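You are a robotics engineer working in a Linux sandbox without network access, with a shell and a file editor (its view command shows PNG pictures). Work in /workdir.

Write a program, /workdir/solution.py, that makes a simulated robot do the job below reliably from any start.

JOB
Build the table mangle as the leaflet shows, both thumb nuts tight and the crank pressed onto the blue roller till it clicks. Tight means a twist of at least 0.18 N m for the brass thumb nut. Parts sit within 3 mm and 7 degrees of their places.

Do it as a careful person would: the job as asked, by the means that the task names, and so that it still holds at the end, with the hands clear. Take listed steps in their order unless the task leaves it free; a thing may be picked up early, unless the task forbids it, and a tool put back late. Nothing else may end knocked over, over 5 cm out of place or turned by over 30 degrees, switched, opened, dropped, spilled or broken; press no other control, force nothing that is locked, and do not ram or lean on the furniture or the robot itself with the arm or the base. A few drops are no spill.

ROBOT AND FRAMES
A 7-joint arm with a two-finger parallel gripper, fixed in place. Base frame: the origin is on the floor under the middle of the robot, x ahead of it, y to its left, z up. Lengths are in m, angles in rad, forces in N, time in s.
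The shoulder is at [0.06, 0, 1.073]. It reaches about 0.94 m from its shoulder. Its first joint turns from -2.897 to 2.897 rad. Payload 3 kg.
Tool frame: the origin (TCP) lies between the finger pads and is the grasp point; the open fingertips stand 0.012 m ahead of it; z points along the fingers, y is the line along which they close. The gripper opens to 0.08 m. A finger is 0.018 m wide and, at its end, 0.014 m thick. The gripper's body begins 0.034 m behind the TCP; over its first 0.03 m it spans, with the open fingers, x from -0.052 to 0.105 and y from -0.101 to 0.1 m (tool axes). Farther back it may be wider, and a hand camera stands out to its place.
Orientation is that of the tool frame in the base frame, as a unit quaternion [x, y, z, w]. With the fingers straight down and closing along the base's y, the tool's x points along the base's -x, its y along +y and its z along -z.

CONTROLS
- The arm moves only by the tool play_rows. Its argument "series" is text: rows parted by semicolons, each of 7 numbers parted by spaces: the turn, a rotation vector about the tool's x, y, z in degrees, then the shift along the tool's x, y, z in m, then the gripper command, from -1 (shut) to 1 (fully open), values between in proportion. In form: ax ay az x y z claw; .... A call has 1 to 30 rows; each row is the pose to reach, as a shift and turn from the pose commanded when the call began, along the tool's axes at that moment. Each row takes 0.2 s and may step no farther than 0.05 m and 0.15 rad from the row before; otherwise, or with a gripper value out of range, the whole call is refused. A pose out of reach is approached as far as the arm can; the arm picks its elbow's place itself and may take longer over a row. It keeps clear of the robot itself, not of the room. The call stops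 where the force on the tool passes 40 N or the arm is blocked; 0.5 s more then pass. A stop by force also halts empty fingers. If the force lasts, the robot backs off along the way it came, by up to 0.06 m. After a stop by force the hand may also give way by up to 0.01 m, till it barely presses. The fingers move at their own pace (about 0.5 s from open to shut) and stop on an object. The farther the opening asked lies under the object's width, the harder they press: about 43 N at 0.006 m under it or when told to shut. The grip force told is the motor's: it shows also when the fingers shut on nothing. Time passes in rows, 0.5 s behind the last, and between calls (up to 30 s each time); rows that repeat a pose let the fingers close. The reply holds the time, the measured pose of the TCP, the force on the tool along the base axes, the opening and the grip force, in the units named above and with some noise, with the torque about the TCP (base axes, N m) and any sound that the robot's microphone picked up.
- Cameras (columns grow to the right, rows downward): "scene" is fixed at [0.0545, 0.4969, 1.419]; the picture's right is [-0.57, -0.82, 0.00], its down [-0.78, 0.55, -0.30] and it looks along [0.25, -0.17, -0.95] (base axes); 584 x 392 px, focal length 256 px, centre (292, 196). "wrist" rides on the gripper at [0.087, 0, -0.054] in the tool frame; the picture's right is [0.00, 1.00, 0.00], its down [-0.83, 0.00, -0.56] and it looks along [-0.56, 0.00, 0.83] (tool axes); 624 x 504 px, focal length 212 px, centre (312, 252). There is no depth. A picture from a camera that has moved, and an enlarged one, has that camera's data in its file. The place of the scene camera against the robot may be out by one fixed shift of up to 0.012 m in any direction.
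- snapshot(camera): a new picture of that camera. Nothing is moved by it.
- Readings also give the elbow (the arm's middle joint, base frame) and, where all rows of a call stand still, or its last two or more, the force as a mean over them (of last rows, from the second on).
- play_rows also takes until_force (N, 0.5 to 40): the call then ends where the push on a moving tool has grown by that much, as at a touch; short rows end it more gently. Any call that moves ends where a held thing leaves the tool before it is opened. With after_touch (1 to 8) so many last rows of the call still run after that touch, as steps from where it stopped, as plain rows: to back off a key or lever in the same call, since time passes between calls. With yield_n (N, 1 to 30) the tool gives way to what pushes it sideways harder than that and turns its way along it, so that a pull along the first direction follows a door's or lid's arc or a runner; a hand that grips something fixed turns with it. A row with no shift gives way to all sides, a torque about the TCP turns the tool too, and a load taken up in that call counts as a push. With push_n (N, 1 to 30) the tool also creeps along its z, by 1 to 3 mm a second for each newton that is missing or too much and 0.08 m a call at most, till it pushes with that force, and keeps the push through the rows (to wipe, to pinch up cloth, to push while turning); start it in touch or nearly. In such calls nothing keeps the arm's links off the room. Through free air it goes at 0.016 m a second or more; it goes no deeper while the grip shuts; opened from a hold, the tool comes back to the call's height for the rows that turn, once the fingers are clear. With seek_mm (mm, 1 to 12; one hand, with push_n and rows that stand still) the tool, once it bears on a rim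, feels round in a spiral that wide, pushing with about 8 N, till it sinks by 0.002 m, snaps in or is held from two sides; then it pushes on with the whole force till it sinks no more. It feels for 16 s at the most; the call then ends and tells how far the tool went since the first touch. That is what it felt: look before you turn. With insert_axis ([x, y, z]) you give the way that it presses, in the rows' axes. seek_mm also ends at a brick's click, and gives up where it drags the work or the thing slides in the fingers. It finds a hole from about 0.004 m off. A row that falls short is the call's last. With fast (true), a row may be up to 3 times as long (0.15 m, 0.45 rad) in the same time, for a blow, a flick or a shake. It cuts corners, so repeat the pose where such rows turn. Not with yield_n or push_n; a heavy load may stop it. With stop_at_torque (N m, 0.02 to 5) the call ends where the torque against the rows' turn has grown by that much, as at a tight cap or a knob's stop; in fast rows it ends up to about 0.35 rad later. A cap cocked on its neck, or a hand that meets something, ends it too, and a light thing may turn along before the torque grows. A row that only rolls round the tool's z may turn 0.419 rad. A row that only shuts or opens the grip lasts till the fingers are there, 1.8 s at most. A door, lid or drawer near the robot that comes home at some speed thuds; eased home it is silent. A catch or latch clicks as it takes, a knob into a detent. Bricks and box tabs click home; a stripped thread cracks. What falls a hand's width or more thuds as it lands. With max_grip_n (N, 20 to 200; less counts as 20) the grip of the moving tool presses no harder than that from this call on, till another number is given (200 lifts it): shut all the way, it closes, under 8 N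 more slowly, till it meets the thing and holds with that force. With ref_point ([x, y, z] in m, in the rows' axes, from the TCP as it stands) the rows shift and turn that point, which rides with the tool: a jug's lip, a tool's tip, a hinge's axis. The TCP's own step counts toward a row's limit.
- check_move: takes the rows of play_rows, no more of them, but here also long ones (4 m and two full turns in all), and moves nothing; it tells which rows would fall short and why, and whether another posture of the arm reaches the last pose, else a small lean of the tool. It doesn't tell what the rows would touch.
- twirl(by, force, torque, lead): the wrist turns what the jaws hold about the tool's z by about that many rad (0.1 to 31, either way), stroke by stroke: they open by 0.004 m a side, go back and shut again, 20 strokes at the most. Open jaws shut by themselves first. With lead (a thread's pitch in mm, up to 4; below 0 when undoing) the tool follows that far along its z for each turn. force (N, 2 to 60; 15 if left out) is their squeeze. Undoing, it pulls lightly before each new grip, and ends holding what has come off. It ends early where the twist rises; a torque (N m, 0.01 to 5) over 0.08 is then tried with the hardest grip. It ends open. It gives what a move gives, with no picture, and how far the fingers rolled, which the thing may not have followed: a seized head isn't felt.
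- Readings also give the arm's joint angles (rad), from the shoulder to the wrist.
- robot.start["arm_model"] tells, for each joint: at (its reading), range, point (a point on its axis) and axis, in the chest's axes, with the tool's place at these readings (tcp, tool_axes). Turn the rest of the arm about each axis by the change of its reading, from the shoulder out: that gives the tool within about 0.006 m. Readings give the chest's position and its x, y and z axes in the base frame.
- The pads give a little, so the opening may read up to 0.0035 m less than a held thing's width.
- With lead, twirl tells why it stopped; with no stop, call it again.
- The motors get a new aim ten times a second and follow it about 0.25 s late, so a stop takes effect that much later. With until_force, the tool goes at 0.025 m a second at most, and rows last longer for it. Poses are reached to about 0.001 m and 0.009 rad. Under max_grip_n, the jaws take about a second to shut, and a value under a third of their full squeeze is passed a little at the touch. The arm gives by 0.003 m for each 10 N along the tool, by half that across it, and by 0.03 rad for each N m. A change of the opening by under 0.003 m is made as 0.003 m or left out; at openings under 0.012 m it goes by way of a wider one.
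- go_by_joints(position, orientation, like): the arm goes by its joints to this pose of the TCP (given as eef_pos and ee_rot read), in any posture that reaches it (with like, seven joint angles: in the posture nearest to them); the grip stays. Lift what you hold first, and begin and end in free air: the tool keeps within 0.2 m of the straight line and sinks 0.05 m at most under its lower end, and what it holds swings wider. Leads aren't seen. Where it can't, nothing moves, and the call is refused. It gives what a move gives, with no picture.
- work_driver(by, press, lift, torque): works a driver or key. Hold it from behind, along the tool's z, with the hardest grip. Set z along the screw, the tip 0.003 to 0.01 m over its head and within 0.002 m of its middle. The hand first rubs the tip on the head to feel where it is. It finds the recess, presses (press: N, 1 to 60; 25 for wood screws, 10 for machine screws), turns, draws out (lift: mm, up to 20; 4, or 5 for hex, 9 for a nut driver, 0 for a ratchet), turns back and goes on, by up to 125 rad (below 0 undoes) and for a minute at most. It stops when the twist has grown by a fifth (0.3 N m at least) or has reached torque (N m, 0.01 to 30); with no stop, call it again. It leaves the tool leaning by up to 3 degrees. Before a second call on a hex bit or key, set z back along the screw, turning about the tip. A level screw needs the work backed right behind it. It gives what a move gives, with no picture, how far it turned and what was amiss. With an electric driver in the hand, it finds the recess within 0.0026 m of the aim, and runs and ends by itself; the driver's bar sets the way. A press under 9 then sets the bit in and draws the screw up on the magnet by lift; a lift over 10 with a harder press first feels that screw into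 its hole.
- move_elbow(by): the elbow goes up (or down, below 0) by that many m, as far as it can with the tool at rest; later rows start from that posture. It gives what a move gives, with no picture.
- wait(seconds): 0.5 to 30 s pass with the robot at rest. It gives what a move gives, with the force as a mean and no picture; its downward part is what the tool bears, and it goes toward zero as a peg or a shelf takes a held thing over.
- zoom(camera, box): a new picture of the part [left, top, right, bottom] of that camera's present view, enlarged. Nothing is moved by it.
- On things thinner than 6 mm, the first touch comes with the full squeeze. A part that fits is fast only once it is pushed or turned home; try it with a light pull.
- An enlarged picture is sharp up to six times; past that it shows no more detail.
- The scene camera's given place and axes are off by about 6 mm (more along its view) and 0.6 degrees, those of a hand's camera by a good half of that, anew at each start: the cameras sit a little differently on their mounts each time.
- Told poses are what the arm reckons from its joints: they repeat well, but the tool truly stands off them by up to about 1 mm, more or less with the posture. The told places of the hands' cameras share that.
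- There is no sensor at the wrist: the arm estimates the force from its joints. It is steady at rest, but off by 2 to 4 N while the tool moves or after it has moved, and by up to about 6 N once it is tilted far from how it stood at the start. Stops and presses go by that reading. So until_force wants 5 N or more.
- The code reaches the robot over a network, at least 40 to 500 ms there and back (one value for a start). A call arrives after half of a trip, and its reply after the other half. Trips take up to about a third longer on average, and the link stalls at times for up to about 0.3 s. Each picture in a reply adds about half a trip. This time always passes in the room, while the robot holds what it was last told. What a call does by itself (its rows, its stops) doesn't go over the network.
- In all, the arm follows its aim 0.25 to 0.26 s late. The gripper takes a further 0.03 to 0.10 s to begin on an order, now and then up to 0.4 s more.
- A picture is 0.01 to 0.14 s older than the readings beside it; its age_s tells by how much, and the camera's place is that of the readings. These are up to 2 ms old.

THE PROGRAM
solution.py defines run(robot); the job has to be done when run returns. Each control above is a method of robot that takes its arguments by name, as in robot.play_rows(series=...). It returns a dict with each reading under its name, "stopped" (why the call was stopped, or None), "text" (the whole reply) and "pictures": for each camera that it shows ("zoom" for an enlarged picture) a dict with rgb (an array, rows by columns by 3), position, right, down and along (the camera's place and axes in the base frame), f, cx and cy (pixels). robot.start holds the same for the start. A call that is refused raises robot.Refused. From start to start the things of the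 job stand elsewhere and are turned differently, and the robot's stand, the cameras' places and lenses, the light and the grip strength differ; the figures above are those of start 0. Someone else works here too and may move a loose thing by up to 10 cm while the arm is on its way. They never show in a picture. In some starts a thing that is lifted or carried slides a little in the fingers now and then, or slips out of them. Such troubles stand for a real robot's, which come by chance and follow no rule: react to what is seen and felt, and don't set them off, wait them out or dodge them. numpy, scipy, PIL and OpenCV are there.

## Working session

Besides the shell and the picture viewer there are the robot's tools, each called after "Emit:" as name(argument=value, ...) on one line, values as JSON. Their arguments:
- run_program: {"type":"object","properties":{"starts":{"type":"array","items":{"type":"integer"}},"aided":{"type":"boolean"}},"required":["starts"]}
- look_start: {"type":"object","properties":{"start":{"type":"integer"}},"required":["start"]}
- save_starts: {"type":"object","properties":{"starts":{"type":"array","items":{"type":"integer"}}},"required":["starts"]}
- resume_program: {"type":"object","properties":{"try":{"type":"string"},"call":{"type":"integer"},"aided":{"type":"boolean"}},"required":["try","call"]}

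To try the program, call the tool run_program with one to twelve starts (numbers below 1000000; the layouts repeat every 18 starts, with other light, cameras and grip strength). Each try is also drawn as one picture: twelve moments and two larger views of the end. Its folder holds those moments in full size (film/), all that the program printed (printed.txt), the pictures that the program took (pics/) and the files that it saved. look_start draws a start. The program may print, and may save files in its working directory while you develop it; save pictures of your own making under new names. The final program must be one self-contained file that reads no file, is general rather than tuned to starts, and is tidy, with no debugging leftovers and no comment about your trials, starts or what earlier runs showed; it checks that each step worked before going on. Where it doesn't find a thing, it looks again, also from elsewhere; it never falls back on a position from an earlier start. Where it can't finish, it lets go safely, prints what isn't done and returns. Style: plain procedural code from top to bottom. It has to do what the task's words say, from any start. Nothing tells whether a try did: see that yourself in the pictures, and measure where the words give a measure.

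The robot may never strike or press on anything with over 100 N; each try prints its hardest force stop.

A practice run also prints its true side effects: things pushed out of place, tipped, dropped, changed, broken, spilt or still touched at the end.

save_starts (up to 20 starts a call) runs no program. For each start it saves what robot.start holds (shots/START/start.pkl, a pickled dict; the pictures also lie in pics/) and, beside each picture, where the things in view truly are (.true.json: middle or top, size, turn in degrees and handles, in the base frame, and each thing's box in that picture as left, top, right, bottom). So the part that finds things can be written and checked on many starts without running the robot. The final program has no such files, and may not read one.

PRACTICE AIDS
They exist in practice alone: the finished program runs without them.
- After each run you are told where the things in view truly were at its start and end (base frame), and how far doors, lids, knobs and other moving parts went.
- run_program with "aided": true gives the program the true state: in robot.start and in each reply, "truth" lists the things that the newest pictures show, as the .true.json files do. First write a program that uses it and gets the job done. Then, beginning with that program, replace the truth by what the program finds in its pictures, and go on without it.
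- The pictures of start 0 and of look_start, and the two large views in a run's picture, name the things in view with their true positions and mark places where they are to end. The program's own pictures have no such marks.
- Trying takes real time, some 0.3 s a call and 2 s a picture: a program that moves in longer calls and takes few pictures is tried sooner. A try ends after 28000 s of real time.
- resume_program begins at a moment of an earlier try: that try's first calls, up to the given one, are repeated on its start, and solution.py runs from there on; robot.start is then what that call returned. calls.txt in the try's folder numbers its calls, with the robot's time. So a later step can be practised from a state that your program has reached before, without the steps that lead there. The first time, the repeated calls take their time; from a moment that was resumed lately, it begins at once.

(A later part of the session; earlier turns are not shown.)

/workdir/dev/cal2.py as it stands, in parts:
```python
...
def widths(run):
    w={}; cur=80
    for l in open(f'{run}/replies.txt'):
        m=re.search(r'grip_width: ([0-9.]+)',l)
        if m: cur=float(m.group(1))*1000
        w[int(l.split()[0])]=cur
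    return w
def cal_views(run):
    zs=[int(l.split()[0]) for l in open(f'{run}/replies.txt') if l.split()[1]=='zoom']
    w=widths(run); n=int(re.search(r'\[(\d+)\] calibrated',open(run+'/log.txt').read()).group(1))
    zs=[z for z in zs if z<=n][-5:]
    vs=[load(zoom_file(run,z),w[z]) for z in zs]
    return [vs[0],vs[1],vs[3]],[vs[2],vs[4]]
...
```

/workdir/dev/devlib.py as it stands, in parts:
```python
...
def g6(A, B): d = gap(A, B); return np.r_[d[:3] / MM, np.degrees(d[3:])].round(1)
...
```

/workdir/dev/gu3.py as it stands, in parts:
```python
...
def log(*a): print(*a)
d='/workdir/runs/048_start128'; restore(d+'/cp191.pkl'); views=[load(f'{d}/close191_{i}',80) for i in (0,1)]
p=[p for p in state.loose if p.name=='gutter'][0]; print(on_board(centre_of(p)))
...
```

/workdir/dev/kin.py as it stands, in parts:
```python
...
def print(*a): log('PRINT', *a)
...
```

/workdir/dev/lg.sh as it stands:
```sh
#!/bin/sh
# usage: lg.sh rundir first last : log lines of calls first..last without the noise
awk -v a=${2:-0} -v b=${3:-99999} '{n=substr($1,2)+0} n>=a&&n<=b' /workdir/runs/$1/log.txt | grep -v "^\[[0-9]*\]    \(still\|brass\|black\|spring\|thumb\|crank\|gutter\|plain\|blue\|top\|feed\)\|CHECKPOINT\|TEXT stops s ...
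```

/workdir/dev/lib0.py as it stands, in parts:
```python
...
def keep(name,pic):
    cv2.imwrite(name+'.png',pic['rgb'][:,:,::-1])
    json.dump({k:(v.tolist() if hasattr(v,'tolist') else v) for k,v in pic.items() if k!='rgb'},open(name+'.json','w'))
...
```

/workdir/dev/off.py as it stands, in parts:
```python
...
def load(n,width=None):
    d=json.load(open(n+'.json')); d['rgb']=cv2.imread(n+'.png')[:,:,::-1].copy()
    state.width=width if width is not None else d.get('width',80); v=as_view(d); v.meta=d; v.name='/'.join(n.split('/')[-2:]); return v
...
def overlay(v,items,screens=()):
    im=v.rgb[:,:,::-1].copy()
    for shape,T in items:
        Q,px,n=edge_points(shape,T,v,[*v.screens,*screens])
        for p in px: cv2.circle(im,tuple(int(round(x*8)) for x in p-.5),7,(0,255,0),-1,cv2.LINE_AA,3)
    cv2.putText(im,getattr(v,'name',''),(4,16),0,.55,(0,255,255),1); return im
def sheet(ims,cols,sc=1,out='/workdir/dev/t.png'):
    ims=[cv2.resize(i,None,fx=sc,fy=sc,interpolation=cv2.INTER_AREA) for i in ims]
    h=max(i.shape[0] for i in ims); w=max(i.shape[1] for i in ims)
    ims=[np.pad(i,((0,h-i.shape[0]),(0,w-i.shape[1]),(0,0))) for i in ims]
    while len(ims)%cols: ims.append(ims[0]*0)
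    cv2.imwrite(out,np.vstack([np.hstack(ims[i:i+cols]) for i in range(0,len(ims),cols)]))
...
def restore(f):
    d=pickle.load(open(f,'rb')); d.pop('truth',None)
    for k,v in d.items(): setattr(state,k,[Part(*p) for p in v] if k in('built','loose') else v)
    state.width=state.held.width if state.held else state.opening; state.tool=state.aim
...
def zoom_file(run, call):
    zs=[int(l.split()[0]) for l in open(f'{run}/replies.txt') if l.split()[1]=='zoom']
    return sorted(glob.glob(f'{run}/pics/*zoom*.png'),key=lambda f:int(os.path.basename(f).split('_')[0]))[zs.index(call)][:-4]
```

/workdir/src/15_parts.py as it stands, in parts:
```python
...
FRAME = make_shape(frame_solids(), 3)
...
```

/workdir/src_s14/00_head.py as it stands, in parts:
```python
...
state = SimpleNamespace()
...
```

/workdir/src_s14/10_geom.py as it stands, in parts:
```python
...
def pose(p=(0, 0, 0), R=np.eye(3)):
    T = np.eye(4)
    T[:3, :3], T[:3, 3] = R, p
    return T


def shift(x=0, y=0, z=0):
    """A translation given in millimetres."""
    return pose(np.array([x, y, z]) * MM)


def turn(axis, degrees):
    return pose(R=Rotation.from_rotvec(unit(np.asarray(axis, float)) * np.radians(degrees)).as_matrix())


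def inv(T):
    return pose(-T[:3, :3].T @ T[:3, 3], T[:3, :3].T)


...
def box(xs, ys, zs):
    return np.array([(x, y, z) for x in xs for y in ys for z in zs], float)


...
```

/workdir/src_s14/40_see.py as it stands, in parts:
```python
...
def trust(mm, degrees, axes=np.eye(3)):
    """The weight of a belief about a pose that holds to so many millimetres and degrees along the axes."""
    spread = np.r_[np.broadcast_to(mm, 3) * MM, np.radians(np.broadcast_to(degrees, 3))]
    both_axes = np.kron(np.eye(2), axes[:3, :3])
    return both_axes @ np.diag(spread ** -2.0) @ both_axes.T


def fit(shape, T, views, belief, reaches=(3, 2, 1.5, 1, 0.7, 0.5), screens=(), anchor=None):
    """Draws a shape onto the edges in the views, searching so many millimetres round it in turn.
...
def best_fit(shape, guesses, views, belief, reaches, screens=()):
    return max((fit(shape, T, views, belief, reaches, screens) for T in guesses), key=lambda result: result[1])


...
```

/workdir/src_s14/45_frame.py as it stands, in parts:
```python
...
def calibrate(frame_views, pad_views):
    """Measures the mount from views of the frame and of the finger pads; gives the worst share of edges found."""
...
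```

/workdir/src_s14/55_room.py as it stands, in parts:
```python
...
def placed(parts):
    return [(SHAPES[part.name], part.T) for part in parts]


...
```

```bash
cd /workdir && sh dev/lg.sh 042_start115 0 900 190 | grep -B14 -A6 "did not go in" | cut -c1-170; sh dev/lg.sh 042_start126 0 900 190 | grep -B14 -A14 "no room" | cut -c1-170
```

```text
[399] feel 38.8 left 7.9 F [ 0.7 -1.3 -0.8] STOP [0.5 0.5 7.9 0.4 0.1 0.3]
[400] feel 7.9 left 7.7 F [ 1.9 -1.3  2.1] STOP [ 0.6  0.8  7.7  0.2 -0.1  0.5]
[404] feel 12.7 left 7.3 F [ 2.7 -2.1 -1. ] STOP [ 0.9  0.8  7.3 -0.   0.1  0.3]
[405] feel 7.3 left 7.4 F [ 2.4 -2.9  1.7] STOP [-0.   0.4  7.4  0.3 -0.   0.5]
[409] feel 12.4 left 8.0 F [ 5.7 -0.8  0. ] STOP [ 0.1  1.1  8.   0.3 -0.1  0.4]
[410] feel 8.0 left 7.8 F [ 2.5 -3.4 -0.4] STOP [ 0.1  1.1  7.8  0.3 -0.   0.3]
[414] feel 12.8 left 7.2 F [ 1.5 -1.8  0.7] STOP [ 0.8  1.   7.2 -0.  -0.1  0.4]
[415] feel 7.2 left 7.1 F [ 0.8 -1.7  4.4] STOP [ 1.1  0.8  7.1 -0.  -0.1  0.4]
[419] feel 12.1 left 7.5 F [ 1.2 -0.5  1.8] STOP [ 0.7  0.5  7.5 -0.  -0.1  0.4]
[420] feel 7.5 left 7.4 F [ 3.7 -1.1 -0.9] STOP [ 1.   0.7  7.4  0.2 -0.1  0.5]
[424] feel 12.4 left 7.4 F [ 2.  -1.5  1.2] STOP [ 0.6  0.8  7.4  0.5 -0.   0.3]
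[425] feel 7.4 left 7.5 F [ 2.6 -0.7  1.1] STOP [ 0.7  1.2  7.5 -0.1  0.2  0.3]
[429] feel 12.5 left 7.7 F [ 3.5 -2.   0.6] STOP [0.2 1.7 7.7 0.6 0.2 0.4]
[430] feel 7.7 left 7.1 F [ 2.1 -0.5  1.4] STOP [0.5 3.5 7.1 0.6 0.2 0.4]
[431] TROUBLE the spring did not go in
[434] whole frame 0.80 [ 0.   0.5  0.2  0.1 -0.  -0.1]
[434] seat room 7.7
[436] swung 0.70/0.73 [-0.6  0.  -0.1  0.  -1.5  0. ]
[436] in hand 0.70/0.80 w 17.1 [-0.  0. -0. -0.  0. -0.] [  1.8   0.   -3.2  -0.2 -10.3  -0.2]
[437] frame here 0.92 [-0.3 -0.2  0.3 -0.  -0.1 -0. ]
[441] feel 36.2 left 7.5 F [ 1.6 -1.5 -0.2] STOP [ 1.   1.5  7.5 -0.1  0.1  0.1]
--
[619] feel 29.5 left 12.0 F [-0.7 -4.6 -1.3] STOP [12.  -0.4  0.5  0.  -0.6 -0.1]
[620] feel 12.0 left 12.1 F [ 0.9 -3.1  0.3] STOP [12.1  0.3  0.6  0.  -0.6  0. ]
[624] feel 17.1 left 12.1 F [ 1.9 -3.2 -1. ] STOP [12.1  0.1  0.4 -0.  -0.4 -0.2]
[626] feel 12.1 left 11.9 F [ 1.6 -4.2 -1.7] STOP [11.9  0.   0.3  0.1 -0.2  0.3]
[630] feel 16.9 left 11.9 F [ 0.4 -2.2 -0.2] STOP [11.9 -0.2 -0.   0.1 -0.2  0.3]
[631] feel 11.9 left 11.9 F [ 1.3 -4.4 -0.4] STOP [11.9 -0.2  0.1  0.3 -0.3  0.1]
[635] feel 16.9 left 12.0 F [ 1.8 -2.8 -1.1] STOP [12.   0.2 -0.   0.1 -0.2 -0.1]
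[636] feel 12.0 left 12.0 F [ 0.9 -1.5 -1.8] STOP [12.   0.1  0.1 -0.  -0.2 -0. ]
[640] feel 17.0 left 11.9 F [ 1.2 -2.6 -1.4] STOP [11.9 -0.3  0.2  0.1 -0.2 -0.1]
[641] feel 11.9 left 11.9 F [ 1.  -3.4 -0.4] STOP [11.9 -0.4  0.3  0.  -0.2 -0.2]
[645] feel 16.9 left 11.8 F [ 2.3 -4.1 -1.1] STOP [11.8 -0.2  0.8 -0.1 -0.3  0.1]
[646] feel 11.8 left 11.8 F [ 0.5 -2.6 -1.1] STOP [11.8 -0.5  0.1 -0.  -0.3  0.2]
[650] feel 16.8 left 11.7 F [ 1.4 -3.3 -0.4] STOP [11.7 -0.3 -0.1  0.  -0.6 -0.1]
[651] feel 11.7 left 11.7 F [ 1.1 -3.2 -0.5] STOP [11.7 -0.2 -0.  -0.1 -0.5  0.1]
[652] TROUBLE the crank did not go in
[655] whole frame 0.75 [-2.  -1.   0.3  0.1 -0.   0.2]
[655] FRAME MOVED 0.75 [-2.  -1.   0.  -0.   0.   0.2]
[655] seat room 6.2
[657] swung 0.67/0.64 [ 0.1  0.  -0.  -0.2  1.5  0.2]
[657] in hand 0.67/0.79 w 20.9 [-0.  -0.  -0.  -0.   0.   0.1] [ 1.3  0.1 -1.   0.2  1.6  1.1]
[658] frame here 0.86 [-0.3 -1.4 -0.3  0.1 -0.  -0. ]
[593] ===== 12 crank
[597] match crank 0.79 [ 296. -267.   11.] lean 5 truth crank T87 [ 1.3 -0.1 -0.6]
[597] grip crank [3 0 0] [0. 1. 0.] tilt 16 36
[600] hover fit 0.79 [ 0.   0.1 -0.1 -0.1  0.4 -0.1]
[602] feel 30.0 left -0.1 F [ 1.3 -0.3  1.1] None [ 0.2  0.5 -0.1  0.3 -0.   0.1]
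[603] gripped w 21.0 of 22.0 F [ 0.2 -1.   1.8] [ 0.4  0.   0.  -0.3  0.1  0.2]
[604] swung 0.53/0.53 [-0.9  0.  -0.2  0.3  0.1 -0.3]
[604] in hand 0.53/0.65 w 21.0 [-0.9  0.  -0.2  0.3  0.1 -0.3] [-2.1 -0.2  0.6  2.4  1.6 -0.2]
[604] in hand 0.53/0.59 w 21.0 [-0.9  0.  -0.2  0.3  0.1 -0.3] [ -7.5   0.   12.    0.6 -17.7  -0.3]
[605] seat room 7.1
[608] swung 0.49/0.51 [ 0.2 -0.  -0.1  0.1  3.  -0. ]
[608] in hand 0.49/0.57 w 21.0 [ 0. -0.  0.  0.  0. -0.] [-1.5 -0.   0.4  2.4  7.1  0.9]
[608] in hand 0.49/0.64 w 21.0 [ 0. -0.  0.  0.  0. -0.] [-11.2  -0.    8.3   1.    9.1  -0.5]
[608] seat room -1.0
[608] TROUBLE the hand has no room to put the crank in as it holds it
[610] whole frame 0.74 [-0.3  0.   0.2  0.  -0.   0. ]
[610] seat room -1.0
[610] TROUBLE the hand has no room to put the crank in as it holds it
[610] put down crank [  24.47 -197.8    25.42] tilt 10 lean 1
[613] feel 20.0 left -0.5 F [-0.4  0.2  0.3] None [-0.2 -1.1 -0.5 -0.1  0.   0.3]
[618] whole frame 0.78 [-0.2 -0.2  0.3  0.  -0.   0.1]
[622] match crank 0.79 [  61. -180.   11.] lean 3 truth crank T89 [ 0.5 -0.1  0.7]
[622] grip crank [1 0 0] [0. 1. 0.] tilt 22 36
[624] hover fit 0.81 [ 0.2  0.2 -0.5 -0.1 -0.7 -0.3]
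[626] feel 30.0 left 0.4 F [0.3 0.8 3.1] None [-0.1 -0.5  0.4 -0.2  0.1  0.2]
[627] gripped w 21.0 of 22.0 F [-0.2 -1.   2.3] [-0.3 -0.8  0.2 -0.2  0.2  0.1]
[628] swung 0.67/0.67 [-0.6 -0.2  0.2  0.7  0.3 -0.6]
[628] in hand 0.67/0.78 w 21.0 [-0.6 -0.2  0.2  0.7  0.3 -0.6] [-1.2  0.   0.4  1.   1.6 -0.7]
[629] seat room 7.8
[631] swung 0.70/0.78 [ 0.1 -0.  -0.   0.1  1.5  0. ]
[631] in hand 0.78/0.79 w 21.0 [ 0.1 -0.  -0.   0.1  1.5  0. ] [-0.7  0.   0.3  0.5  1.1 -0.1]
[632] frame here 0.80 [-0.7  0.9  0.4 -0.   0.   0. ]
```

```bash
cd /workdir && sh dev/lg.sh 042_start115 372 399 150;  sh dev/lg.sh 042_start115 441 500 150 | grep -v STOP; sh dev/lg.sh 042_start115 596 620 150; sh dev/lg.sh 042_start115 655 720 150; ls runs/042_start115/s{3[89],4[0-3],6[01],65}*.jpg | tr '\n' ' '
```

```text
[373] PEG 0.93 0.67 [-1.29 -0.09] bearing [ 0.5 -0.2 -0. ] coil [-100.8   -2.1  130.9]
[377] SITS spring 0.68 [-0.1  0.6 -0. ] 1.7 truth [0.8 2.3 0. ] T4 frame [-1.6 -0.3  0.3]
[377] ===== 8 spring
[381] match spring 0.98 [-378. -235.   12.] lean 0 truth spring T0 [-0.7  2.4 -0.9]
[385] match feed shelf 0.95 [-232. -182.   27.] lean 0 truth feed shelf T0 [-0.2  2.  -2. ]
[385] grip spring [ 0  0 21] [0.38 0.92 0.  ] tilt 0 31.2
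[387] hover fit 0.82 [ 0.8 -1.  -0.1 -0.6 -1.6  1. ]
[389] feel 30.0 left -0.8 F [ 2.3 -2.2 -1.8] None [ 0.8  1.3 -0.8 -0.2 -0.3 -0.2]
[390] gripped w 17.1 of 17.2 F [ 2.4 -2.  -1.8] [ 1.3 -0.9 -0.8 -0.3  0.2 -0.2]
[391] swung 0.67/0.67 [-0.8  0.   0.5 -0.1 -0.3 -0.1]
[391] in hand 0.67/0.81 w 17.1 [-0.8  0.   0.5 -0.1 -0.3 -0.1] [ -5.5  -0.2   3.2   0.4 -11.8   0. ]
[392] seat room 7.7
[394] swung 0.77/0.77 [-0.6 -0.  -0.1  0.  -1.5  0. ]
[394] in hand 0.77/0.80 w 17.1 [ 0.  0.  0. -0. -0. -0.] [  1.6   0.1  -3.   -0.8 -10.5  -0.3]
[395] frame here 0.93 [-0.4 -0.1  0.4 -0.  -0.1 -0. ]
[399] feel 38.8 left 7.9 F [ 0.7 -1.3 -0.8] STOP [0.5 0.5 7.9 0.4 0.1 0.3]
[457] feel 6.2 left 0.4 F [ 0.6 -2.1  0.5] None [-0.2  0.1  0.4  0.  -0.1  0. ]
[457] WENT IN spring 3 [-0.   1.8  0. ] tool x [-0.1 -1.   0.2]
[461] PEG 0.90 0.94 [-0.51  0.96] bearing [-0.7  1.1 -0.1] coil [ 98.8   3.9 130.8]
[465] SITS spring 0.68 [ 0.   0.5 -0. ] 2.1 truth [-1.2  2.7 -0. ] T5 frame [-0.7  0.   0.8]
[465] ===== 9 top bar
[469] match top bar 0.95 [-247.   55.   13.] lean 0 truth top bar T0 [ 1.6  1.1 -0.9]
[473] match feed shelf 0.83 [-231. -181.   28.] lean 0 truth feed shelf T0 [ 0.9  1.5 -1.1]
[473] grip top bar [ 0.  0. 22.] [0. 1. 0.] tilt 0 27.8
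[475] hover fit 0.90 [-1.   1.1  0.6 -0.2  0.8 -0. ]
[477] feel 30.0 left 0.4 F [ 0.8 -0.9  0.5] None [-0.1 -0.6  0.4 -0.1 -0.   0. ]
[478] gripped w 13.9 of 13.8 F [ 1.1 -0.8  0.8] [-0.4  0.1  0.6  0.1 -0.   0.2]
[479] swung 0.69/0.69 [ 0.8  0.3 -0.7  0.1  0.5 -0.1]
[479] in hand 0.69/0.89 w 13.9 [ 0.8  0.3 -0.7  0.1  0.5 -0.1] [ 1.6  0.  -2.2  0.6 -0.1  0.1]
[480] seat room 11.9
[483] swung 0.83/0.57 [ 0.5 -0.  -0.   0.   1.4 -0.1]
[483] in hand 0.83/0.86 w 13.9 [-0.   0.   0.  -0.  -0.   0.1] [ 0.2 -0.   0.1 -0.1 -0.1  0.2]
[484] frame here 0.88 [ 0.1 -0.3  0.7  0.   0.  -0. ]
[492] feel 70.0 left 0.4 F [ 1.1 -0.2 -3.9] None [ 0.1 -0.4  0.4  0.1  0.1 -0.2]
[493] frame here 0.00 [ 0.1 -0.3  0.7  0.   0.  -0. ]
[497] feel 37.2 left 3.3 F [-0.2 -1.1  4.7] None [-0.2  0.   3.3 -0.2  0.1 -0.2]
[497] feel -0.0 left 3.3 F [-0.2 -1.1  4.7] None [-0.2  0.   3.3 -0.2  0.1 -0.2]
[598] match crank 0.85 [ 267. -190.   10.] lean 3 truth crank T89 [ 1.6 -0.3 -0.7]
[598] grip crank [1 0 0] [0. 1. 0.] tilt 22 36
[600] hover fit 0.84 [-1.4  0.2 -0.2  0.1 -0.2 -0.2]
[602] feel 30.0 left 1.3 F [-1.  -1.3  1.8] None [ 1.   0.5  1.3  0.  -0.1  0.1]
[603] gripped w 20.9 of 22.0 F [ 0.6 -2.1  4.7] [ 0.4 -1.2  1.2 -0.2  0.1  0.1]
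[604] swung 0.69/0.69 [-1.3 -0.3 -0.6  0.7  0.1 -1.1]
[604] in hand 0.69/0.76 w 20.9 [-1.3 -0.3 -0.6  0.7  0.1 -1.1] [-0.  -0.  -1.6  1.6  0.7  0.1]
[605] seat room 6.1
[607] swung 0.69/0.63 [ 0.1  0.  -0.1 -0.2  1.4  0.1]
[607] in hand 0.69/0.78 w 20.9 [-0.  -0.  -0.   0.   0.   0.1] [ 1.4  0.1 -1.1  0.4  1.3  0.9]
[608] frame here 0.47 [-0.  -0.6  1.4  0.   0.  -0. ]
[614] feel 45.0 left 0.3 F [ 0.4 -4.2 -0.3] None [ 0.3 -0.2 -0.5  0.  -0.1  0.2]
[615] frame here 0.00 [-0.  -0.6  1.4  0.   0.  -0. ]
[619] feel 29.5 left 12.0 F [-0.7 -4.6 -1.3] STOP [12.  -0.4  0.5  0.  -0.6 -0.1]
[620] feel 12.0 left 12.1 F [ 0.9 -3.1  0.3] STOP [12.1  0.3  0.6  0.  -0.6  0. ]
[655] whole frame 0.75 [-2.  -1.   0.3  0.1 -0.   0.2]
[655] FRAME MOVED 0.75 [-2.  -1.   0.  -0.   0.   0.2]
[655] seat room 6.2
[657] swung 0.67/0.64 [ 0.1  0.  -0.  -0.2  1.5  0.2]
[657] in hand 0.67/0.79 w 20.9 [-0.  -0.  -0.  -0.   0.   0.1] [ 1.3  0.1 -1.   0.2  1.6  1.1]
[658] frame here 0.86 [-0.3 -1.4 -0.3  0.1 -0.  -0. ]
[664] feel 45.0 left -0.7 F [ 2.5 -2.7 -0.6] None [-0.7 -0.6  0.3  0.1  0.1  0.4]
[665] frame here 0.00 [-0.3 -1.4 -0.3  0.1 -0.  -0. ]
[669] feel 29.5 left -0.2 F [ 1.7 -3.1  0.1] None [-0.2 -0.3 -0.1  0.   0.   0.5]
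[670]    TEXT heard: snap
[670] press [120.48  -1.93  94.38] [ 3.32 -1.45 -0.6 ]  snap
[678] SITS crank 0.71 [-1.   0.  -0.5] 0.4 truth [ -0.7 -24.1 -28. ] T90 frame [-0.3  0.   0.2]
[678] ===== 13 feed shelf
[682] match feed shelf 0.89 [-232. -181.   28.] lean 0 truth feed shelf T0 [ 0.9  1.6 -1.2]
[682] grip feed shelf [65.  0. 29.] [0.91 0.42 0.  ] tilt 62 30
[684] hover fit 0.95 [ 0.6 -0.6  0.   0.4 -0.6  0. ]
[686] feel 30.0 left 0.3 F [ 0.9 -0.6 -1.8] None [-0.3  0.6  0.5  0.1 -0.1 -0. ]
[687] gripped w 14.2 of 16.0 F [ 1.  -0.6 -1.7] [ 0.8  0.1  0.3 -0.1 -0.   0.1]
[688] swung 0.70/0.70 [-0.   0.3 -0.6  0.3  0.2  0.1]
[688] in hand 0.70/0.96 w 14.2 [-0.   0.3 -0.6  0.3  0.2  0.1] [ 1.4 -0.2 -1.6 -0.   0.4  0.2]
[689] seat room 11.9
[693] swung 0.97/0.54 [-1.1 -0.  -0.3 -0.1 -1.2 -0. ]
[693] in hand 0.97/0.97 w 14.2 [ 0.  -0.  -0.   0.1  0.  -0. ] [-0.  -0.1 -0.3  0.1 -0.2  0.1]
[694] frame here 0.62 [-1.6  0.5 -0.4  0.   0.  -0. ]
[700] feel 48.0 left -0.7 F [-0.7 -1.5  0.8] None [-0.8  0.7  0.4  0.1 -0.   0.1]
[701] frame here 0.70 [-1.2 -0.6 -0.9  0.1  0.1 -0.1]
[703] feel 29.0 left 20.7 F [-0.2 -4.   1.1] STOP [ 0.3  0.1 20.7  0.  -0.1  0.2]
[704] feel 20.7 left 20.7 F [-0.4 -1.9 -0.6] STOP [ 0.4  0.  20.7  0.  -0.1  0.2]
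[708] feel 25.7 left 20.5 F [-0.4 -1.3 -0.7] STOP [-0.1  0.3 20.5  0.1 -0.2  0.1]
[709] feel 20.5 left 20.0 F [-1.1 -2.3  0. ] STOP [ 0.2 -0.1 20.   0.1 -0.2  0.1]
[713] feel 25.0 left 20.6 F [ 0.7 -1.8 -0.4] STOP [-0.3  0.6 20.6  0.1  0.1  0.3]
[714] feel 20.6 left 20.7 F [-0.5 -2.9  0.1] STOP [-0.4  0.6 20.7  0.1  0.1  0.3]
[719] feel 25.7 left 2.8 F [-0.6 -1.8  1.3] STOP [-0.1  0.1  2.8  0.2  0.  -0. ]
[720] feel 2.8 left 2.8 F [-0.4 -1.8  2. ] STOP [-0.1  0.1  2.8  0.2  0.  -0. ]
[720] WENT IN feed shelf 3 [ 0.  -1.8 -0. ] tool x [-0.2  0.4  0.9]
runs/042_start115/s381.jpg runs/042_start115/s385.jpg runs/042_start115/s387.jpg runs/042_start115/s391.jpg runs/042_start115/s394.jpg runs/042_start115/s395.jpg runs/042_start115/s434.jpg runs/042_start115/s436.jpg runs/042_start115/s437.jpg runs/042_start115/s600.jpg runs/042_start115/s604.jpg runs/042_start115/s607.jpg runs/042_start115/s608.jpg runs/042_start115/s615.jpg runs/042_start115/s655.jpg runs/042_start115/s657.jpg runs/042_start115/s658.jpg 
```

```bash
cd /workdir && cat src/45_frame.py; grep -H calibrated runs/042*/log.txt runs/041*/log.txt | awk 'NR%2==0' | cut -c6-140; cat dev/cal2.py
```

```text
# ---------------------------------------------------------------- finding the frame and measuring the camera's mount

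def red_patches(view, size):
    """The pixels that have the frame's red all round them."""
    r, g, b = np.moveaxis(view.soft + 8, -1, 0)
    red = (r > 1.55 * g) & (np.abs(g - b) < 0.3 * (r - g))
    return cv2.erode(red.astype(np.uint8), np.ones((size, size), np.uint8)) > 0


def bench_heading(pictures):
    """In which direction from the shoulder the red parts lie, going by the first pictures."""
    points = [state.tool[:3, 3]]
    for view in map(as_view, pictures.values()):
        pixels = np.argwhere(red_patches(view, 3))[:, ::-1]
        points += list(rays_to_height(view, pixels, state.shoulder[2] - 0.32))
    return np.mean(np.percentile([heading(point - state.shoulder) for point in points], (2, 70)))


def frame_guesses(view):
    """Poses that the frame may have, going by the largest red patches in a view from well above it."""
    rows, columns = np.nonzero(red_patches(view, 13))
    cells, counts = np.unique(np.c_[columns, rows] // 36, axis=0, return_counts=True)
    seeds = (cells[np.argsort(-counts)[:8]] + 0.5) * 36
    return [pose(rays_to_height(view, seed, view.camera[2, 3] - depth)) @ turn(Z, yaw)
            for seed in seeds for depth in (0.41, 0.45, 0.49) for yaw in range(0, 360, 8)]


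def adjust_mount(frame_fits, pad_fits):
    """Sets the camera's mount and the frame's pose so that all the fits, each a (view, pose, weight), agree."""
    terms = []
    for fits, doubt in (frame_fits, trust(0.5, 0.08)), (pad_fits, trust(0.1, 0.5)):
        for view, T, H in fits:
            weight = np.linalg.inv(np.linalg.inv(H + trust(50, 20)) + np.linalg.inv(doubt))
            terms.append((view, inv(view.camera) @ T, np.linalg.cholesky(weight).T, fits is pad_fits))

    def misses(d):
        mount, frame = nudge(np.eye(4), d[:6]), nudge(state.frame, d[6:])
        rows = [root @ gap(view.told @ mount @ seen, view.tool if pads else frame) for view, seen, root, pads in terms]
        return np.concatenate(rows + [np.sqrt(trust(4, 0.5)) @ d[:6], frame[:2, 2] / np.radians(0.02)])

    d = least_squares(misses, np.zeros(12), x_scale=MM).x
    state.mount, state.frame = nudge(np.eye(4), d[:6]), nudge(state.frame, d[6:])
    return misses(d)


def calibrate(frame_views, pad_views):
    """Measures the mount from views of the frame and of the finger pads; gives the worst share of edges found."""
    frame_fits, pad_fits = [], []
    for wide in True, True, True, False, False:
        shares = []
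        for fits, views in (frame_fits, frame_views), (pad_fits, pad_views):
            fits.clear()
            for view in views:
                view.camera = view.told @ state.mount
                if views is frame_views:
                    shape, middle, offsets = FRAME, state.frame, box((-4, 4), (-4, 4), (0,))
                    belief, reaches = trust(10, 2), (8, 6, 4, 3, 2, 1.5, 1)[0 if wide else 4:]
                else:
                    view.screens = []
                    shape, middle, offsets = view.pads, view.tool, box((-3, 3), (-2, 0, 2), range(-8, 9, 2))
                    belief, reaches = trust(3, 0.5), (2, 1.5, 1, 0.7, 0.5, 0.3)[0 if wide else 3:]
                guesses = [middle] + [middle @ shift(*offset) for offset in offsets if wide]
                T, share, H = best_fit(shape, guesses, [view], belief, reaches)
                fits.append((view, T, H))
                shares.append(share)
            misses = adjust_mount(frame_fits, pad_fits)
        log('calibrated', np.round(shares, 2), 'chi %.0f' % (misses ** 2).sum(), g6(state.mount, np.eye(4))) if not wide else None  # dev
    return min(shares)
042_start115/log.txt:[12] calibrated [0.83 0.79 0.75 0.67 0.79] chi 43 [-0.1  2.  -8.6  0.4  0.2  0.6]
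042_start125/log.txt:[12] calibrated [0.87 0.78 0.75 0.71 0.78] chi 9 [ 1.4  0.1  4.5 -0.   0.1 -0.1]
042_start126/log.txt:[12] calibrated [0.86 0.78 0.7  0.69 0.82] chi 15 [ 0.8  2.3 -7.9  0.4 -0.1 -0.1]
042_start127/log.txt:[12] calibrated [0.83 0.76 0.71 0.7  0.77] chi 14 [-1.8 -1.6 -2.   0.3 -0.3  0.1]
042_start128/log.txt:[12] calibrated [0.87 0.83 0.78 0.73 0.78] chi 7 [-0.4 -1.7 -2.7 -0.1  0.   0. ]
042_start129/log.txt:[12] calibrated [0.85 0.83 0.8  0.75 0.81] chi 8 [-2.9  0.6  3.6 -0.1  0.2  0.1]
042_start130/log.txt:[12] calibrated [0.83 0.81 0.78 0.74 0.78] chi 12 [ 0.8 -1.2  4.4 -0.1 -0.3  0.2]
042_start131/log.txt:[12] calibrated [0.84 0.82 0.79 0.74 0.81] chi 7 [-6.4 -0.3 -1.4 -0.1 -0.1  0. ]
042_start132/log.txt:[12] calibrated [0.86 0.81 0.8  0.72 0.79] chi 5 [ 3.3  0.7 -1.   0.1  0.3  0. ]
042_start133/log.txt:[12] calibrated [0.87 0.79 0.77 0.69 0.78] chi 12 [-2.5  0.1  3.2  0.3 -0.1 -0.2]
042_start134/log.txt:[12] calibrated [0.85 0.83 0.81 0.71 0.77] chi 10 [-0.3 -0.1  3.4 -0.  -0.2  0.1]
042_start135/log.txt:[12] calibrated [0.87 0.85 0.84 0.71 0.8 ] chi 5 [ 0.9  0.8  2.7 -0.2  0.2  0. ]
041_start108/log.txt:[12] calibrated [0.85 0.84 0.79 0.75 0.8 ] chi 10 [-4.1 -0.6  0.6  0.   0.   0. ]
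041_start109/log.txt:[12] calibrated [0.85 0.84 0.8  0.71 0.79] chi 18 [ 0.4 -0.3 -4.3  0.2  0.  -0.1]
041_start111/log.txt:[12] calibrated [0.84 0.79 0.81 0.72 0.79] chi 10 [ 0.5 -2.2  0.  -0.2 -0.   0. ]
041_start112/log.txt:[12] calibrated [0.87 0.77 0.73 0.65 0.78] chi 22 [ 3.9  0.6 -7.8  0.2 -0.1  0.1]
041_start113/log.txt:[12] calibrated [0.85 0.85 0.8  0.72 0.79] chi 8 [-4.   1.3  6.1 -0.3  0.2 -0.1]
041_start115/log.txt:[12] calibrated [0.83 0.78 0.75 0.66 0.79] chi 42 [-0.1  2.  -8.6  0.4  0.1  0.6]
041_start117/log.txt:[12] calibrated [0.86 0.83 0.75 0.72 0.79] chi 12 [-1.8  3.1 -3.7  0.  -0.2  0.2]
041_start118/log.txt:[12] calibrated [0.84 0.82 0.77 0.73 0.78] chi 8 [-1.3  4.1  4.2  0.3 -0.1  0.3]
041_start120/log.txt:[12] calibrated [0.87 0.8  0.81 0.75 0.8 ] chi 7 [ 0.1 -0.8  3.6 -0.  -0.3 -0.6]
041_start121/log.txt:[12] calibrated [0.84 0.81 0.76 0.76 0.77] chi 6 [-1.6  0.   0.1  0.  -0.   0.3]
041_start122/log.txt:[12] calibrated [0.84 0.81 0.79 0.73 0.8 ] chi 14 [-3.  -0.7  0.1  0.1  0.1  0.1]
041_start124/log.txt:[12] calibrated [0.85 0.76 0.75 0.68 0.78] chi 8 [ 0.5 -0.9  2.   0.1  0.2  0. ]
exec(open('/workdir/dev/off.py').read())
import re
def widths(run):
    w={}; cur=80
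    for l in open(f'{run}/replies.txt'):
        m=re.search(r'grip_width: ([0-9.]+)',l)
        if m: cur=float(m.group(1))*1000
        w[int(l.split()[0])]=cur
    return w
def cal_views(run):
    zs=[int(l.split()[0]) for l in open(f'{run}/replies.txt') if l.split()[1]=='zoom']
    w=widths(run); n=int(re.search(r'\[(\d+)\] calibrated',open(run+'/log.txt').read()).group(1))
    zs=[z for z in zs if z<=n][-5:]
    vs=[load(zoom_file(run,z),w[z]) for z in zs]
    return [vs[0],vs[1],vs[3]],[vs[2],vs[4]]
if __name__=='__main__':
  for run in sys.argv[1:]:
    restore(sorted(glob.glob(run+'/cp*.pkl'))[0]); F0=state.frame
    d=pickle.load(open(sorted(glob.glob(run+'/cp*.pkl'))[0],'rb'))
    f=[t for t in d['truth'] if 'frame' in t['n']][0]; F=pose([*f['centre'][:2],.729])@turn(Z,f['yaw'])@shift(0,9,0)
    fv,pv=cal_views(run); state.mount=np.eye(4)
    old=adjust_mount; keep=[]
    def adjust_mount(a,b):
        m=old(a,b); keep[:]=[m,list(a),list(b)]; return m
    calibrate(fv,pv); adjust_mount=old
    print(run,'F err',g6(state.frame,F),'w',[round(v.meta.get('width',0),1) for v in pv], 'f',state.focal)
    m=keep[0]; print((m[:36].reshape(6,6)**2).sum(1))
    for v,T,H in keep[1]: print('  frame',g6(v.told@state.mount@inv(v.camera)@T,state.frame), np.sqrt(np.diag(np.linalg.inv(H)))[:3]/MM)
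    for v,T,H in keep[2]: print('  pads',g6(inv(v.tool)@v.told@state.mount@inv(v.camera)@T,np.eye(4)), np.sqrt(np.diag(np.linalg.inv(H)))[:3]/MM)
```

```bash
cd /workdir && cat > dev/cal3.py <<'E'
__name__='x'
exec(open('/workdir/dev/cal2.py').read())
def log(*a): pass
for run in sys.argv[1:]:
    cp=sorted(glob.glob(run+'/cp*.pkl'))[0]; d=pickle.load(open(cp,'rb'))
    f=[t for t in d['truth'] if 'frame' in t['n']][0]; F=pose([*f['centre'][:2],.729])@turn(Z,f['yaw'])@shift(0,9,0)
    for k in (.98,.99,1,1.01,1.02):
        restore(cp); fv,pv=cal_views(run)
        for v in fv+pv: v.f*=k
        old=adjust_mount; keep=[]
        def adjust_mount(a,b):
            m=old(a,b); keep[:]=[m,list(a),list(b)]; return m
        s=calibrate(fv,pv); adjust_mount=old; m=keep[0]
        print(run[-3:],k,'chi %.0f'%(m**2).sum(),(m[:36].reshape(6,6)**2).sum(1).round(),'mount',g6(state.mount,np.eye(4)).round(1),'F',g6(state.frame,F)[:3].round(1),flush=True)
E
timeout 550 python dev/cal3.py runs/042_start115 runs/041_start112 runs/042_start126 runs/041_start113 runs/042_start132
```

```text
115 0.98 chi 28 [ 2. 12.  6.  1.  2.  4.] mount [-0.1  1.7 -6.4  0.2  0.2  0.6] F [0.5 0.2 2.5]
115 0.99 chi 31 [ 1.  9. 12.  1.  1.  6.] mount [-0.1  1.9 -7.5  0.3  0.2  0.6] F [1.  0.2 0.9]
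115 1 chi 43 [ 1.  9. 22.  1.  1.  7.] mount [-0.1  2.  -8.6  0.4  0.2  0.6] F [ 1.4  0.2 -0.9]
115 1.01 chi 83 [ 4. 29. 38.  1.  1.  8.] mount [-0.2  2.1 -9.6  0.4  0.2  0.5] F [ 2.   0.6 -2. ]
115 1.02 chi 102 [ 4. 27. 53.  1.  1. 10.] mount [ -0.2   2.4 -10.7   0.6   0.2   0.5] F [ 2.3  0.5 -3.8]
112 0.98 chi 29 [ 3.  7. 12.  0.  3.  3.] mount [ 3.8  0.2 -5.6 -0.  -0.   0.1] F [-1.1  0.6  3.2]
112 0.99 chi 20 [2. 4. 6. 1. 3. 4.] mount [ 3.9  0.4 -6.7  0.1 -0.1  0. ] F [-0.6  0.8  1.5]
112 1 chi 22 [3. 4. 6. 1. 2. 5.] mount [ 3.9  0.6 -7.8  0.2 -0.1  0.1] F [-0.3  1.1 -0.3]
112 1.01 chi 36 [ 5.  9. 10.  2.  2.  6.] mount [ 3.9  0.7 -8.8  0.3 -0.1  0.1] F [ 0.   1.3 -2.1]
112 1.02 chi 59 [ 6. 19. 19.  3.  2.  8.] mount [ 3.9  0.9 -9.9  0.4 -0.1  0. ] F [ 0.4  1.7 -3.9]
126 0.98 chi 30 [ 5. 14.  7.  0.  1.  3.] mount [ 0.7  2.  -5.8  0.2 -0.1 -0.2] F [-0.3 -0.4  3. ]
126 0.99 chi 16 [3. 6. 2. 0. 1. 4.] mount [ 0.8  2.2 -6.8  0.3 -0.1 -0.1] F [ 0.1 -0.2  1.2]
126 1 chi 14 [1. 4. 3. 0. 1. 5.] mount [ 0.8  2.3 -7.9  0.4 -0.1 -0.1] F [ 0.5  0.1 -0.4]
126 1.01 chi 26 [1. 7. 9. 1. 1. 6.] mount [ 0.8  2.4 -9.   0.5 -0.1 -0.1] F [ 0.9  0.3 -2.1]
126 1.02 chi 46 [ 1. 12. 21.  1.  1.  8.] mount [  0.8   2.5 -10.    0.5  -0.1  -0.1] F [ 1.2  0.7 -3.9]
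113 0.98 chi 33 [ 3. 10.  9.  1.  3.  6.] mount [-4.   1.   7.9 -0.5  0.2 -0.2] F [-0.5 -0.5  3.8]
113 0.99 chi 14 [1. 3. 3. 1. 2. 5.] mount [-4.   1.1  7.  -0.4  0.2 -0.1] F [-0.2 -0.2  2. ]
113 1 chi 8 [1. 1. 0. 1. 1. 4.] mount [-4.   1.3  6.1 -0.3  0.2 -0.1] F [0.1 0.1 0.1]
113 1.01 chi 16 [2. 5. 4. 2. 1. 3.] mount [-4.   1.4  5.1 -0.2  0.2 -0.1] F [ 0.3  0.5 -2.1]
113 1.02 chi 38 [ 4. 14. 14.  2.  1.  2.] mount [-4.   1.6  4.1 -0.   0.2 -0. ] F [ 0.6  0.9 -4.1]
132 0.98 chi 26 [ 5.  8. 10.  1.  1.  1.] mount [ 3.3  0.5  1.  -0.   0.3  0.1] F [-1.1 -0.4  3.4]
132 0.99 chi 11 [3. 2. 3. 1. 0. 1.] mount [3.3 0.6 0.  0.  0.3 0.1] F [-0.7 -0.2  1.7]
132 1 chi 5 [2. 1. 1. 0. 1. 1.] mount [ 3.3  0.7 -1.   0.1  0.3  0. ] F [-0.2 -0.   0. ]
132 1.01 chi 11 [1. 3. 5. 0. 1. 2.] mount [ 3.3  0.8 -2.   0.2  0.3  0.1] F [-0.   0.3 -1.8]
132 1.02 chi 46 [ 3. 21. 18.  0.  1.  2.] mount [ 3.3  0.8 -2.9  0.2  0.2 -0.1] F [ 0.6  0.8 -2.8]
```

```bash
cd /workdir && python - <<'E'
import re,glob,collections,numpy as np
S=collections.defaultdict(list)
for f in sorted(glob.glob('runs/04[12]_start*/log.txt')):
    step=None;k=0
    for l in open(f):
        m=re.match(r'\[(\d+)\] ===== \d+ (.*)',l)
        if m: step=m.group(2)
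        if 'seat room' in l: k=0
        m=re.match(r'\[(\d+)\] frame here (\S+) \[(.*)\]',l)
        if m: S[step,k].append((float(m.group(2)),f[5:17],int(m.group(1)),np.array(m.group(3).split(),float)[:3])); k+=1
for key,v in S.items():
    s=np.array([x[0] for x in v]); d=np.array([x[3] for x in v])
    print(key,len(v),np.percentile(s,(0,10,50,90)).round(2),'sd',d.std(0).round(1),[(a,b[-3:],c) for a,b,c,_ in v if .1<a<.7][:8])
E
```

```text
('gutter', 0) 31 [0.71 0.72 0.76 0.81] sd [0.3 0.5 0.3] []
('gutter', 1) 31 [0.79 0.81 0.84 0.87] sd [0.3 0.7 0.3] []
('brass bearing', 0) 44 [0.55 0.78 0.85 0.89] sd [0.2 0.4 0.2] [(0.55, '115', 114)]
('plain roller', 0) 21 [0.39 0.73 0.82 0.86] sd [0.3 0.3 0.4] [(0.39, '115', 177)]
('blue roller', 0) 21 [0.76 0.81 0.84 0.89] sd [0.3 0.3 0.4] []
('black bearing', 0) 42 [0.79 0.83 0.89 0.93] sd [0.3 0.3 0.3] []
('spring', 0) 45 [0.8  0.85 0.91 0.93] sd [0.3 0.3 0.3] []
('top bar', 0) 24 [0.79 0.83 0.86 0.89] sd [0.3 0.2 0.3] []
('top bar', 1) 24 [0. 0. 0. 0.] sd [0.3 0.2 0.3] []
('thumb nut', 0) 42 [0.51 0.74 0.85 0.92] sd [0.3 0.4 0.3] [(0.68, '124', 432), (0.51, '115', 568)]
('crank', 0) 22 [0.2  0.66 0.8  0.85] sd [0.4 0.6 0.4] [(0.65, '111', 697), (0.2, '122', 522), (0.47, '115', 608)]
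('crank', 1) 22 [0.  0.  0.  0.5] sd [0.4 0.5 0.4] [(0.61, '111', 704), (0.56, '118', 561), (0.64, '122', 529)]
('feed shelf', 0) 21 [0.62 0.75 0.87 0.89] sd [0.5 0.5 0.5] [(0.62, '115', 694), (0.66, '134', 617)]
('feed shelf', 1) 21 [0.7  0.82 0.88 0.92] sd [0.5 0.6 0.6] []
```

```bash
cd /workdir && cat > dev/fh1.py <<'E'
__name__='x'
exec(open('/workdir/dev/cal2.py').read())
ims=[]
for run,call in (('041_start115',114),('041_start115',177),('042_start115',568),('042_start115',608),('042_start115',694),('041_start124',432),('041_start111',697),('041_start122',522),('041_start118',561),('042_start134',617),('041_start111',704),('041_start122',529)):
    d='/workdir/runs/'+run
    if not any(l.startswith('[%d] frame here'%call) for l in open(d+'/log.txt')): d=d.replace('041','042')
    cp=[f for f in sorted(glob.glob(d+'/cp*.pkl')) if int(f[-7:-4])<=call][-1]; restore(cp)
    v=load(zoom_file(d,call),widths(d)[call]); screens=placed(state.built); R=(2.5, 2, 1.5, 1, 0.7, 0.7)
    T,s,_=fit(FRAME,state.frame,[v],trust(.7,.1),R,screens); t=time.time()
    T2,s2,_=best_fit(FRAME,[state.frame@shift(*o) for o in box(*[(-1.5,0,1.5)]*3)],[v],trust(.7,.1),R,screens)
    print(run,call,'%.2f'%s,g6(inv(state.frame)@T,np.eye(4)).round(1),'%.2f'%s2,g6(inv(state.frame)@T2,np.eye(4)).round(1),'%.1fs'%(time.time()-t))
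    ims.append(overlay(v,[(FRAME,T2)],screens))
sheet(ims,4,.75)
E
python dev/fh1.py
```

```text
041_start115 114 0.50 [-0.6 -0.7  0.1 -0.1  0.  -0.1] 0.74 [-1.4 -1.2 -0.6 -0.  -0.1  0. ] 0.8s
041_start115 177 0.23 [-0.7 -0.4 -0.2 -0.1  0.1  0.1] 0.44 [-1.6 -1.5  0.8 -0.1 -0.1 -0. ] 1.1s
042_start115 568 0.51 [-0.5  0.2  0.5 -0.   0.  -0. ] 0.72 [-0.5 -1.4 -0.1 -0.   0.  -0. ] 2.0s
042_start115 608 0.47 [-0.1 -0.4  1.5  0.   0.  -0. ] 0.82 [-1.7 -2.  -0.4  0.1  0.  -0. ] 1.9s
042_start115 694 0.34 [-1.6  0.5 -0.4  0.   0.  -0. ] 0.48 [-2.1 -1.6 -0.4 -0.   0.   0. ] 2.2s
041_start124 432 0.68 [-0.  -0.  -0.1 -0.  -0.1  0. ] 0.70 [-0.8 -0.2 -2.4  0.   0.1  0. ] 1.9s
041_start111 697 0.24 [ 1.1  0.2 -1.1  0.   0.1  0. ] 0.28 [ 2.1  0.3 -0.7  0.   0.   0. ] 1.8s
041_start122 522 0.16 [ 0.  -0.5  0.1  0.  -0.  -0. ] 0.41 [ 0.1 -0.6  1.2  0.   0.  -0. ] 1.8s
041_start118 561 0.53 [-0.3 -0.3 -0.4  0.1  0.  -0. ] 0.58 [ 1.3 -0.2 -0.4  0.   0.   0. ] 2.0s
042_start134 617 0.37 [ 0.3  1.3 -0.6 -0.   0.   0.1] 0.46 [ 0.3  1.8  1.   0.  -0.  -0.1] 2.3s
041_start111 704 0.41 [ 0.1 -0.1 -0.1  0.   0.  -0. ] 0.41 [ 0.1 -0.1 -0.1  0.   0.  -0. ] 1.9s
041_start122 529 0.54 [ 0.4 -0.6 -0.2  0.   0.  -0. ] 0.55 [ 1.  -0.4  0.3  0.1  0.   0. ] 2.0s
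```

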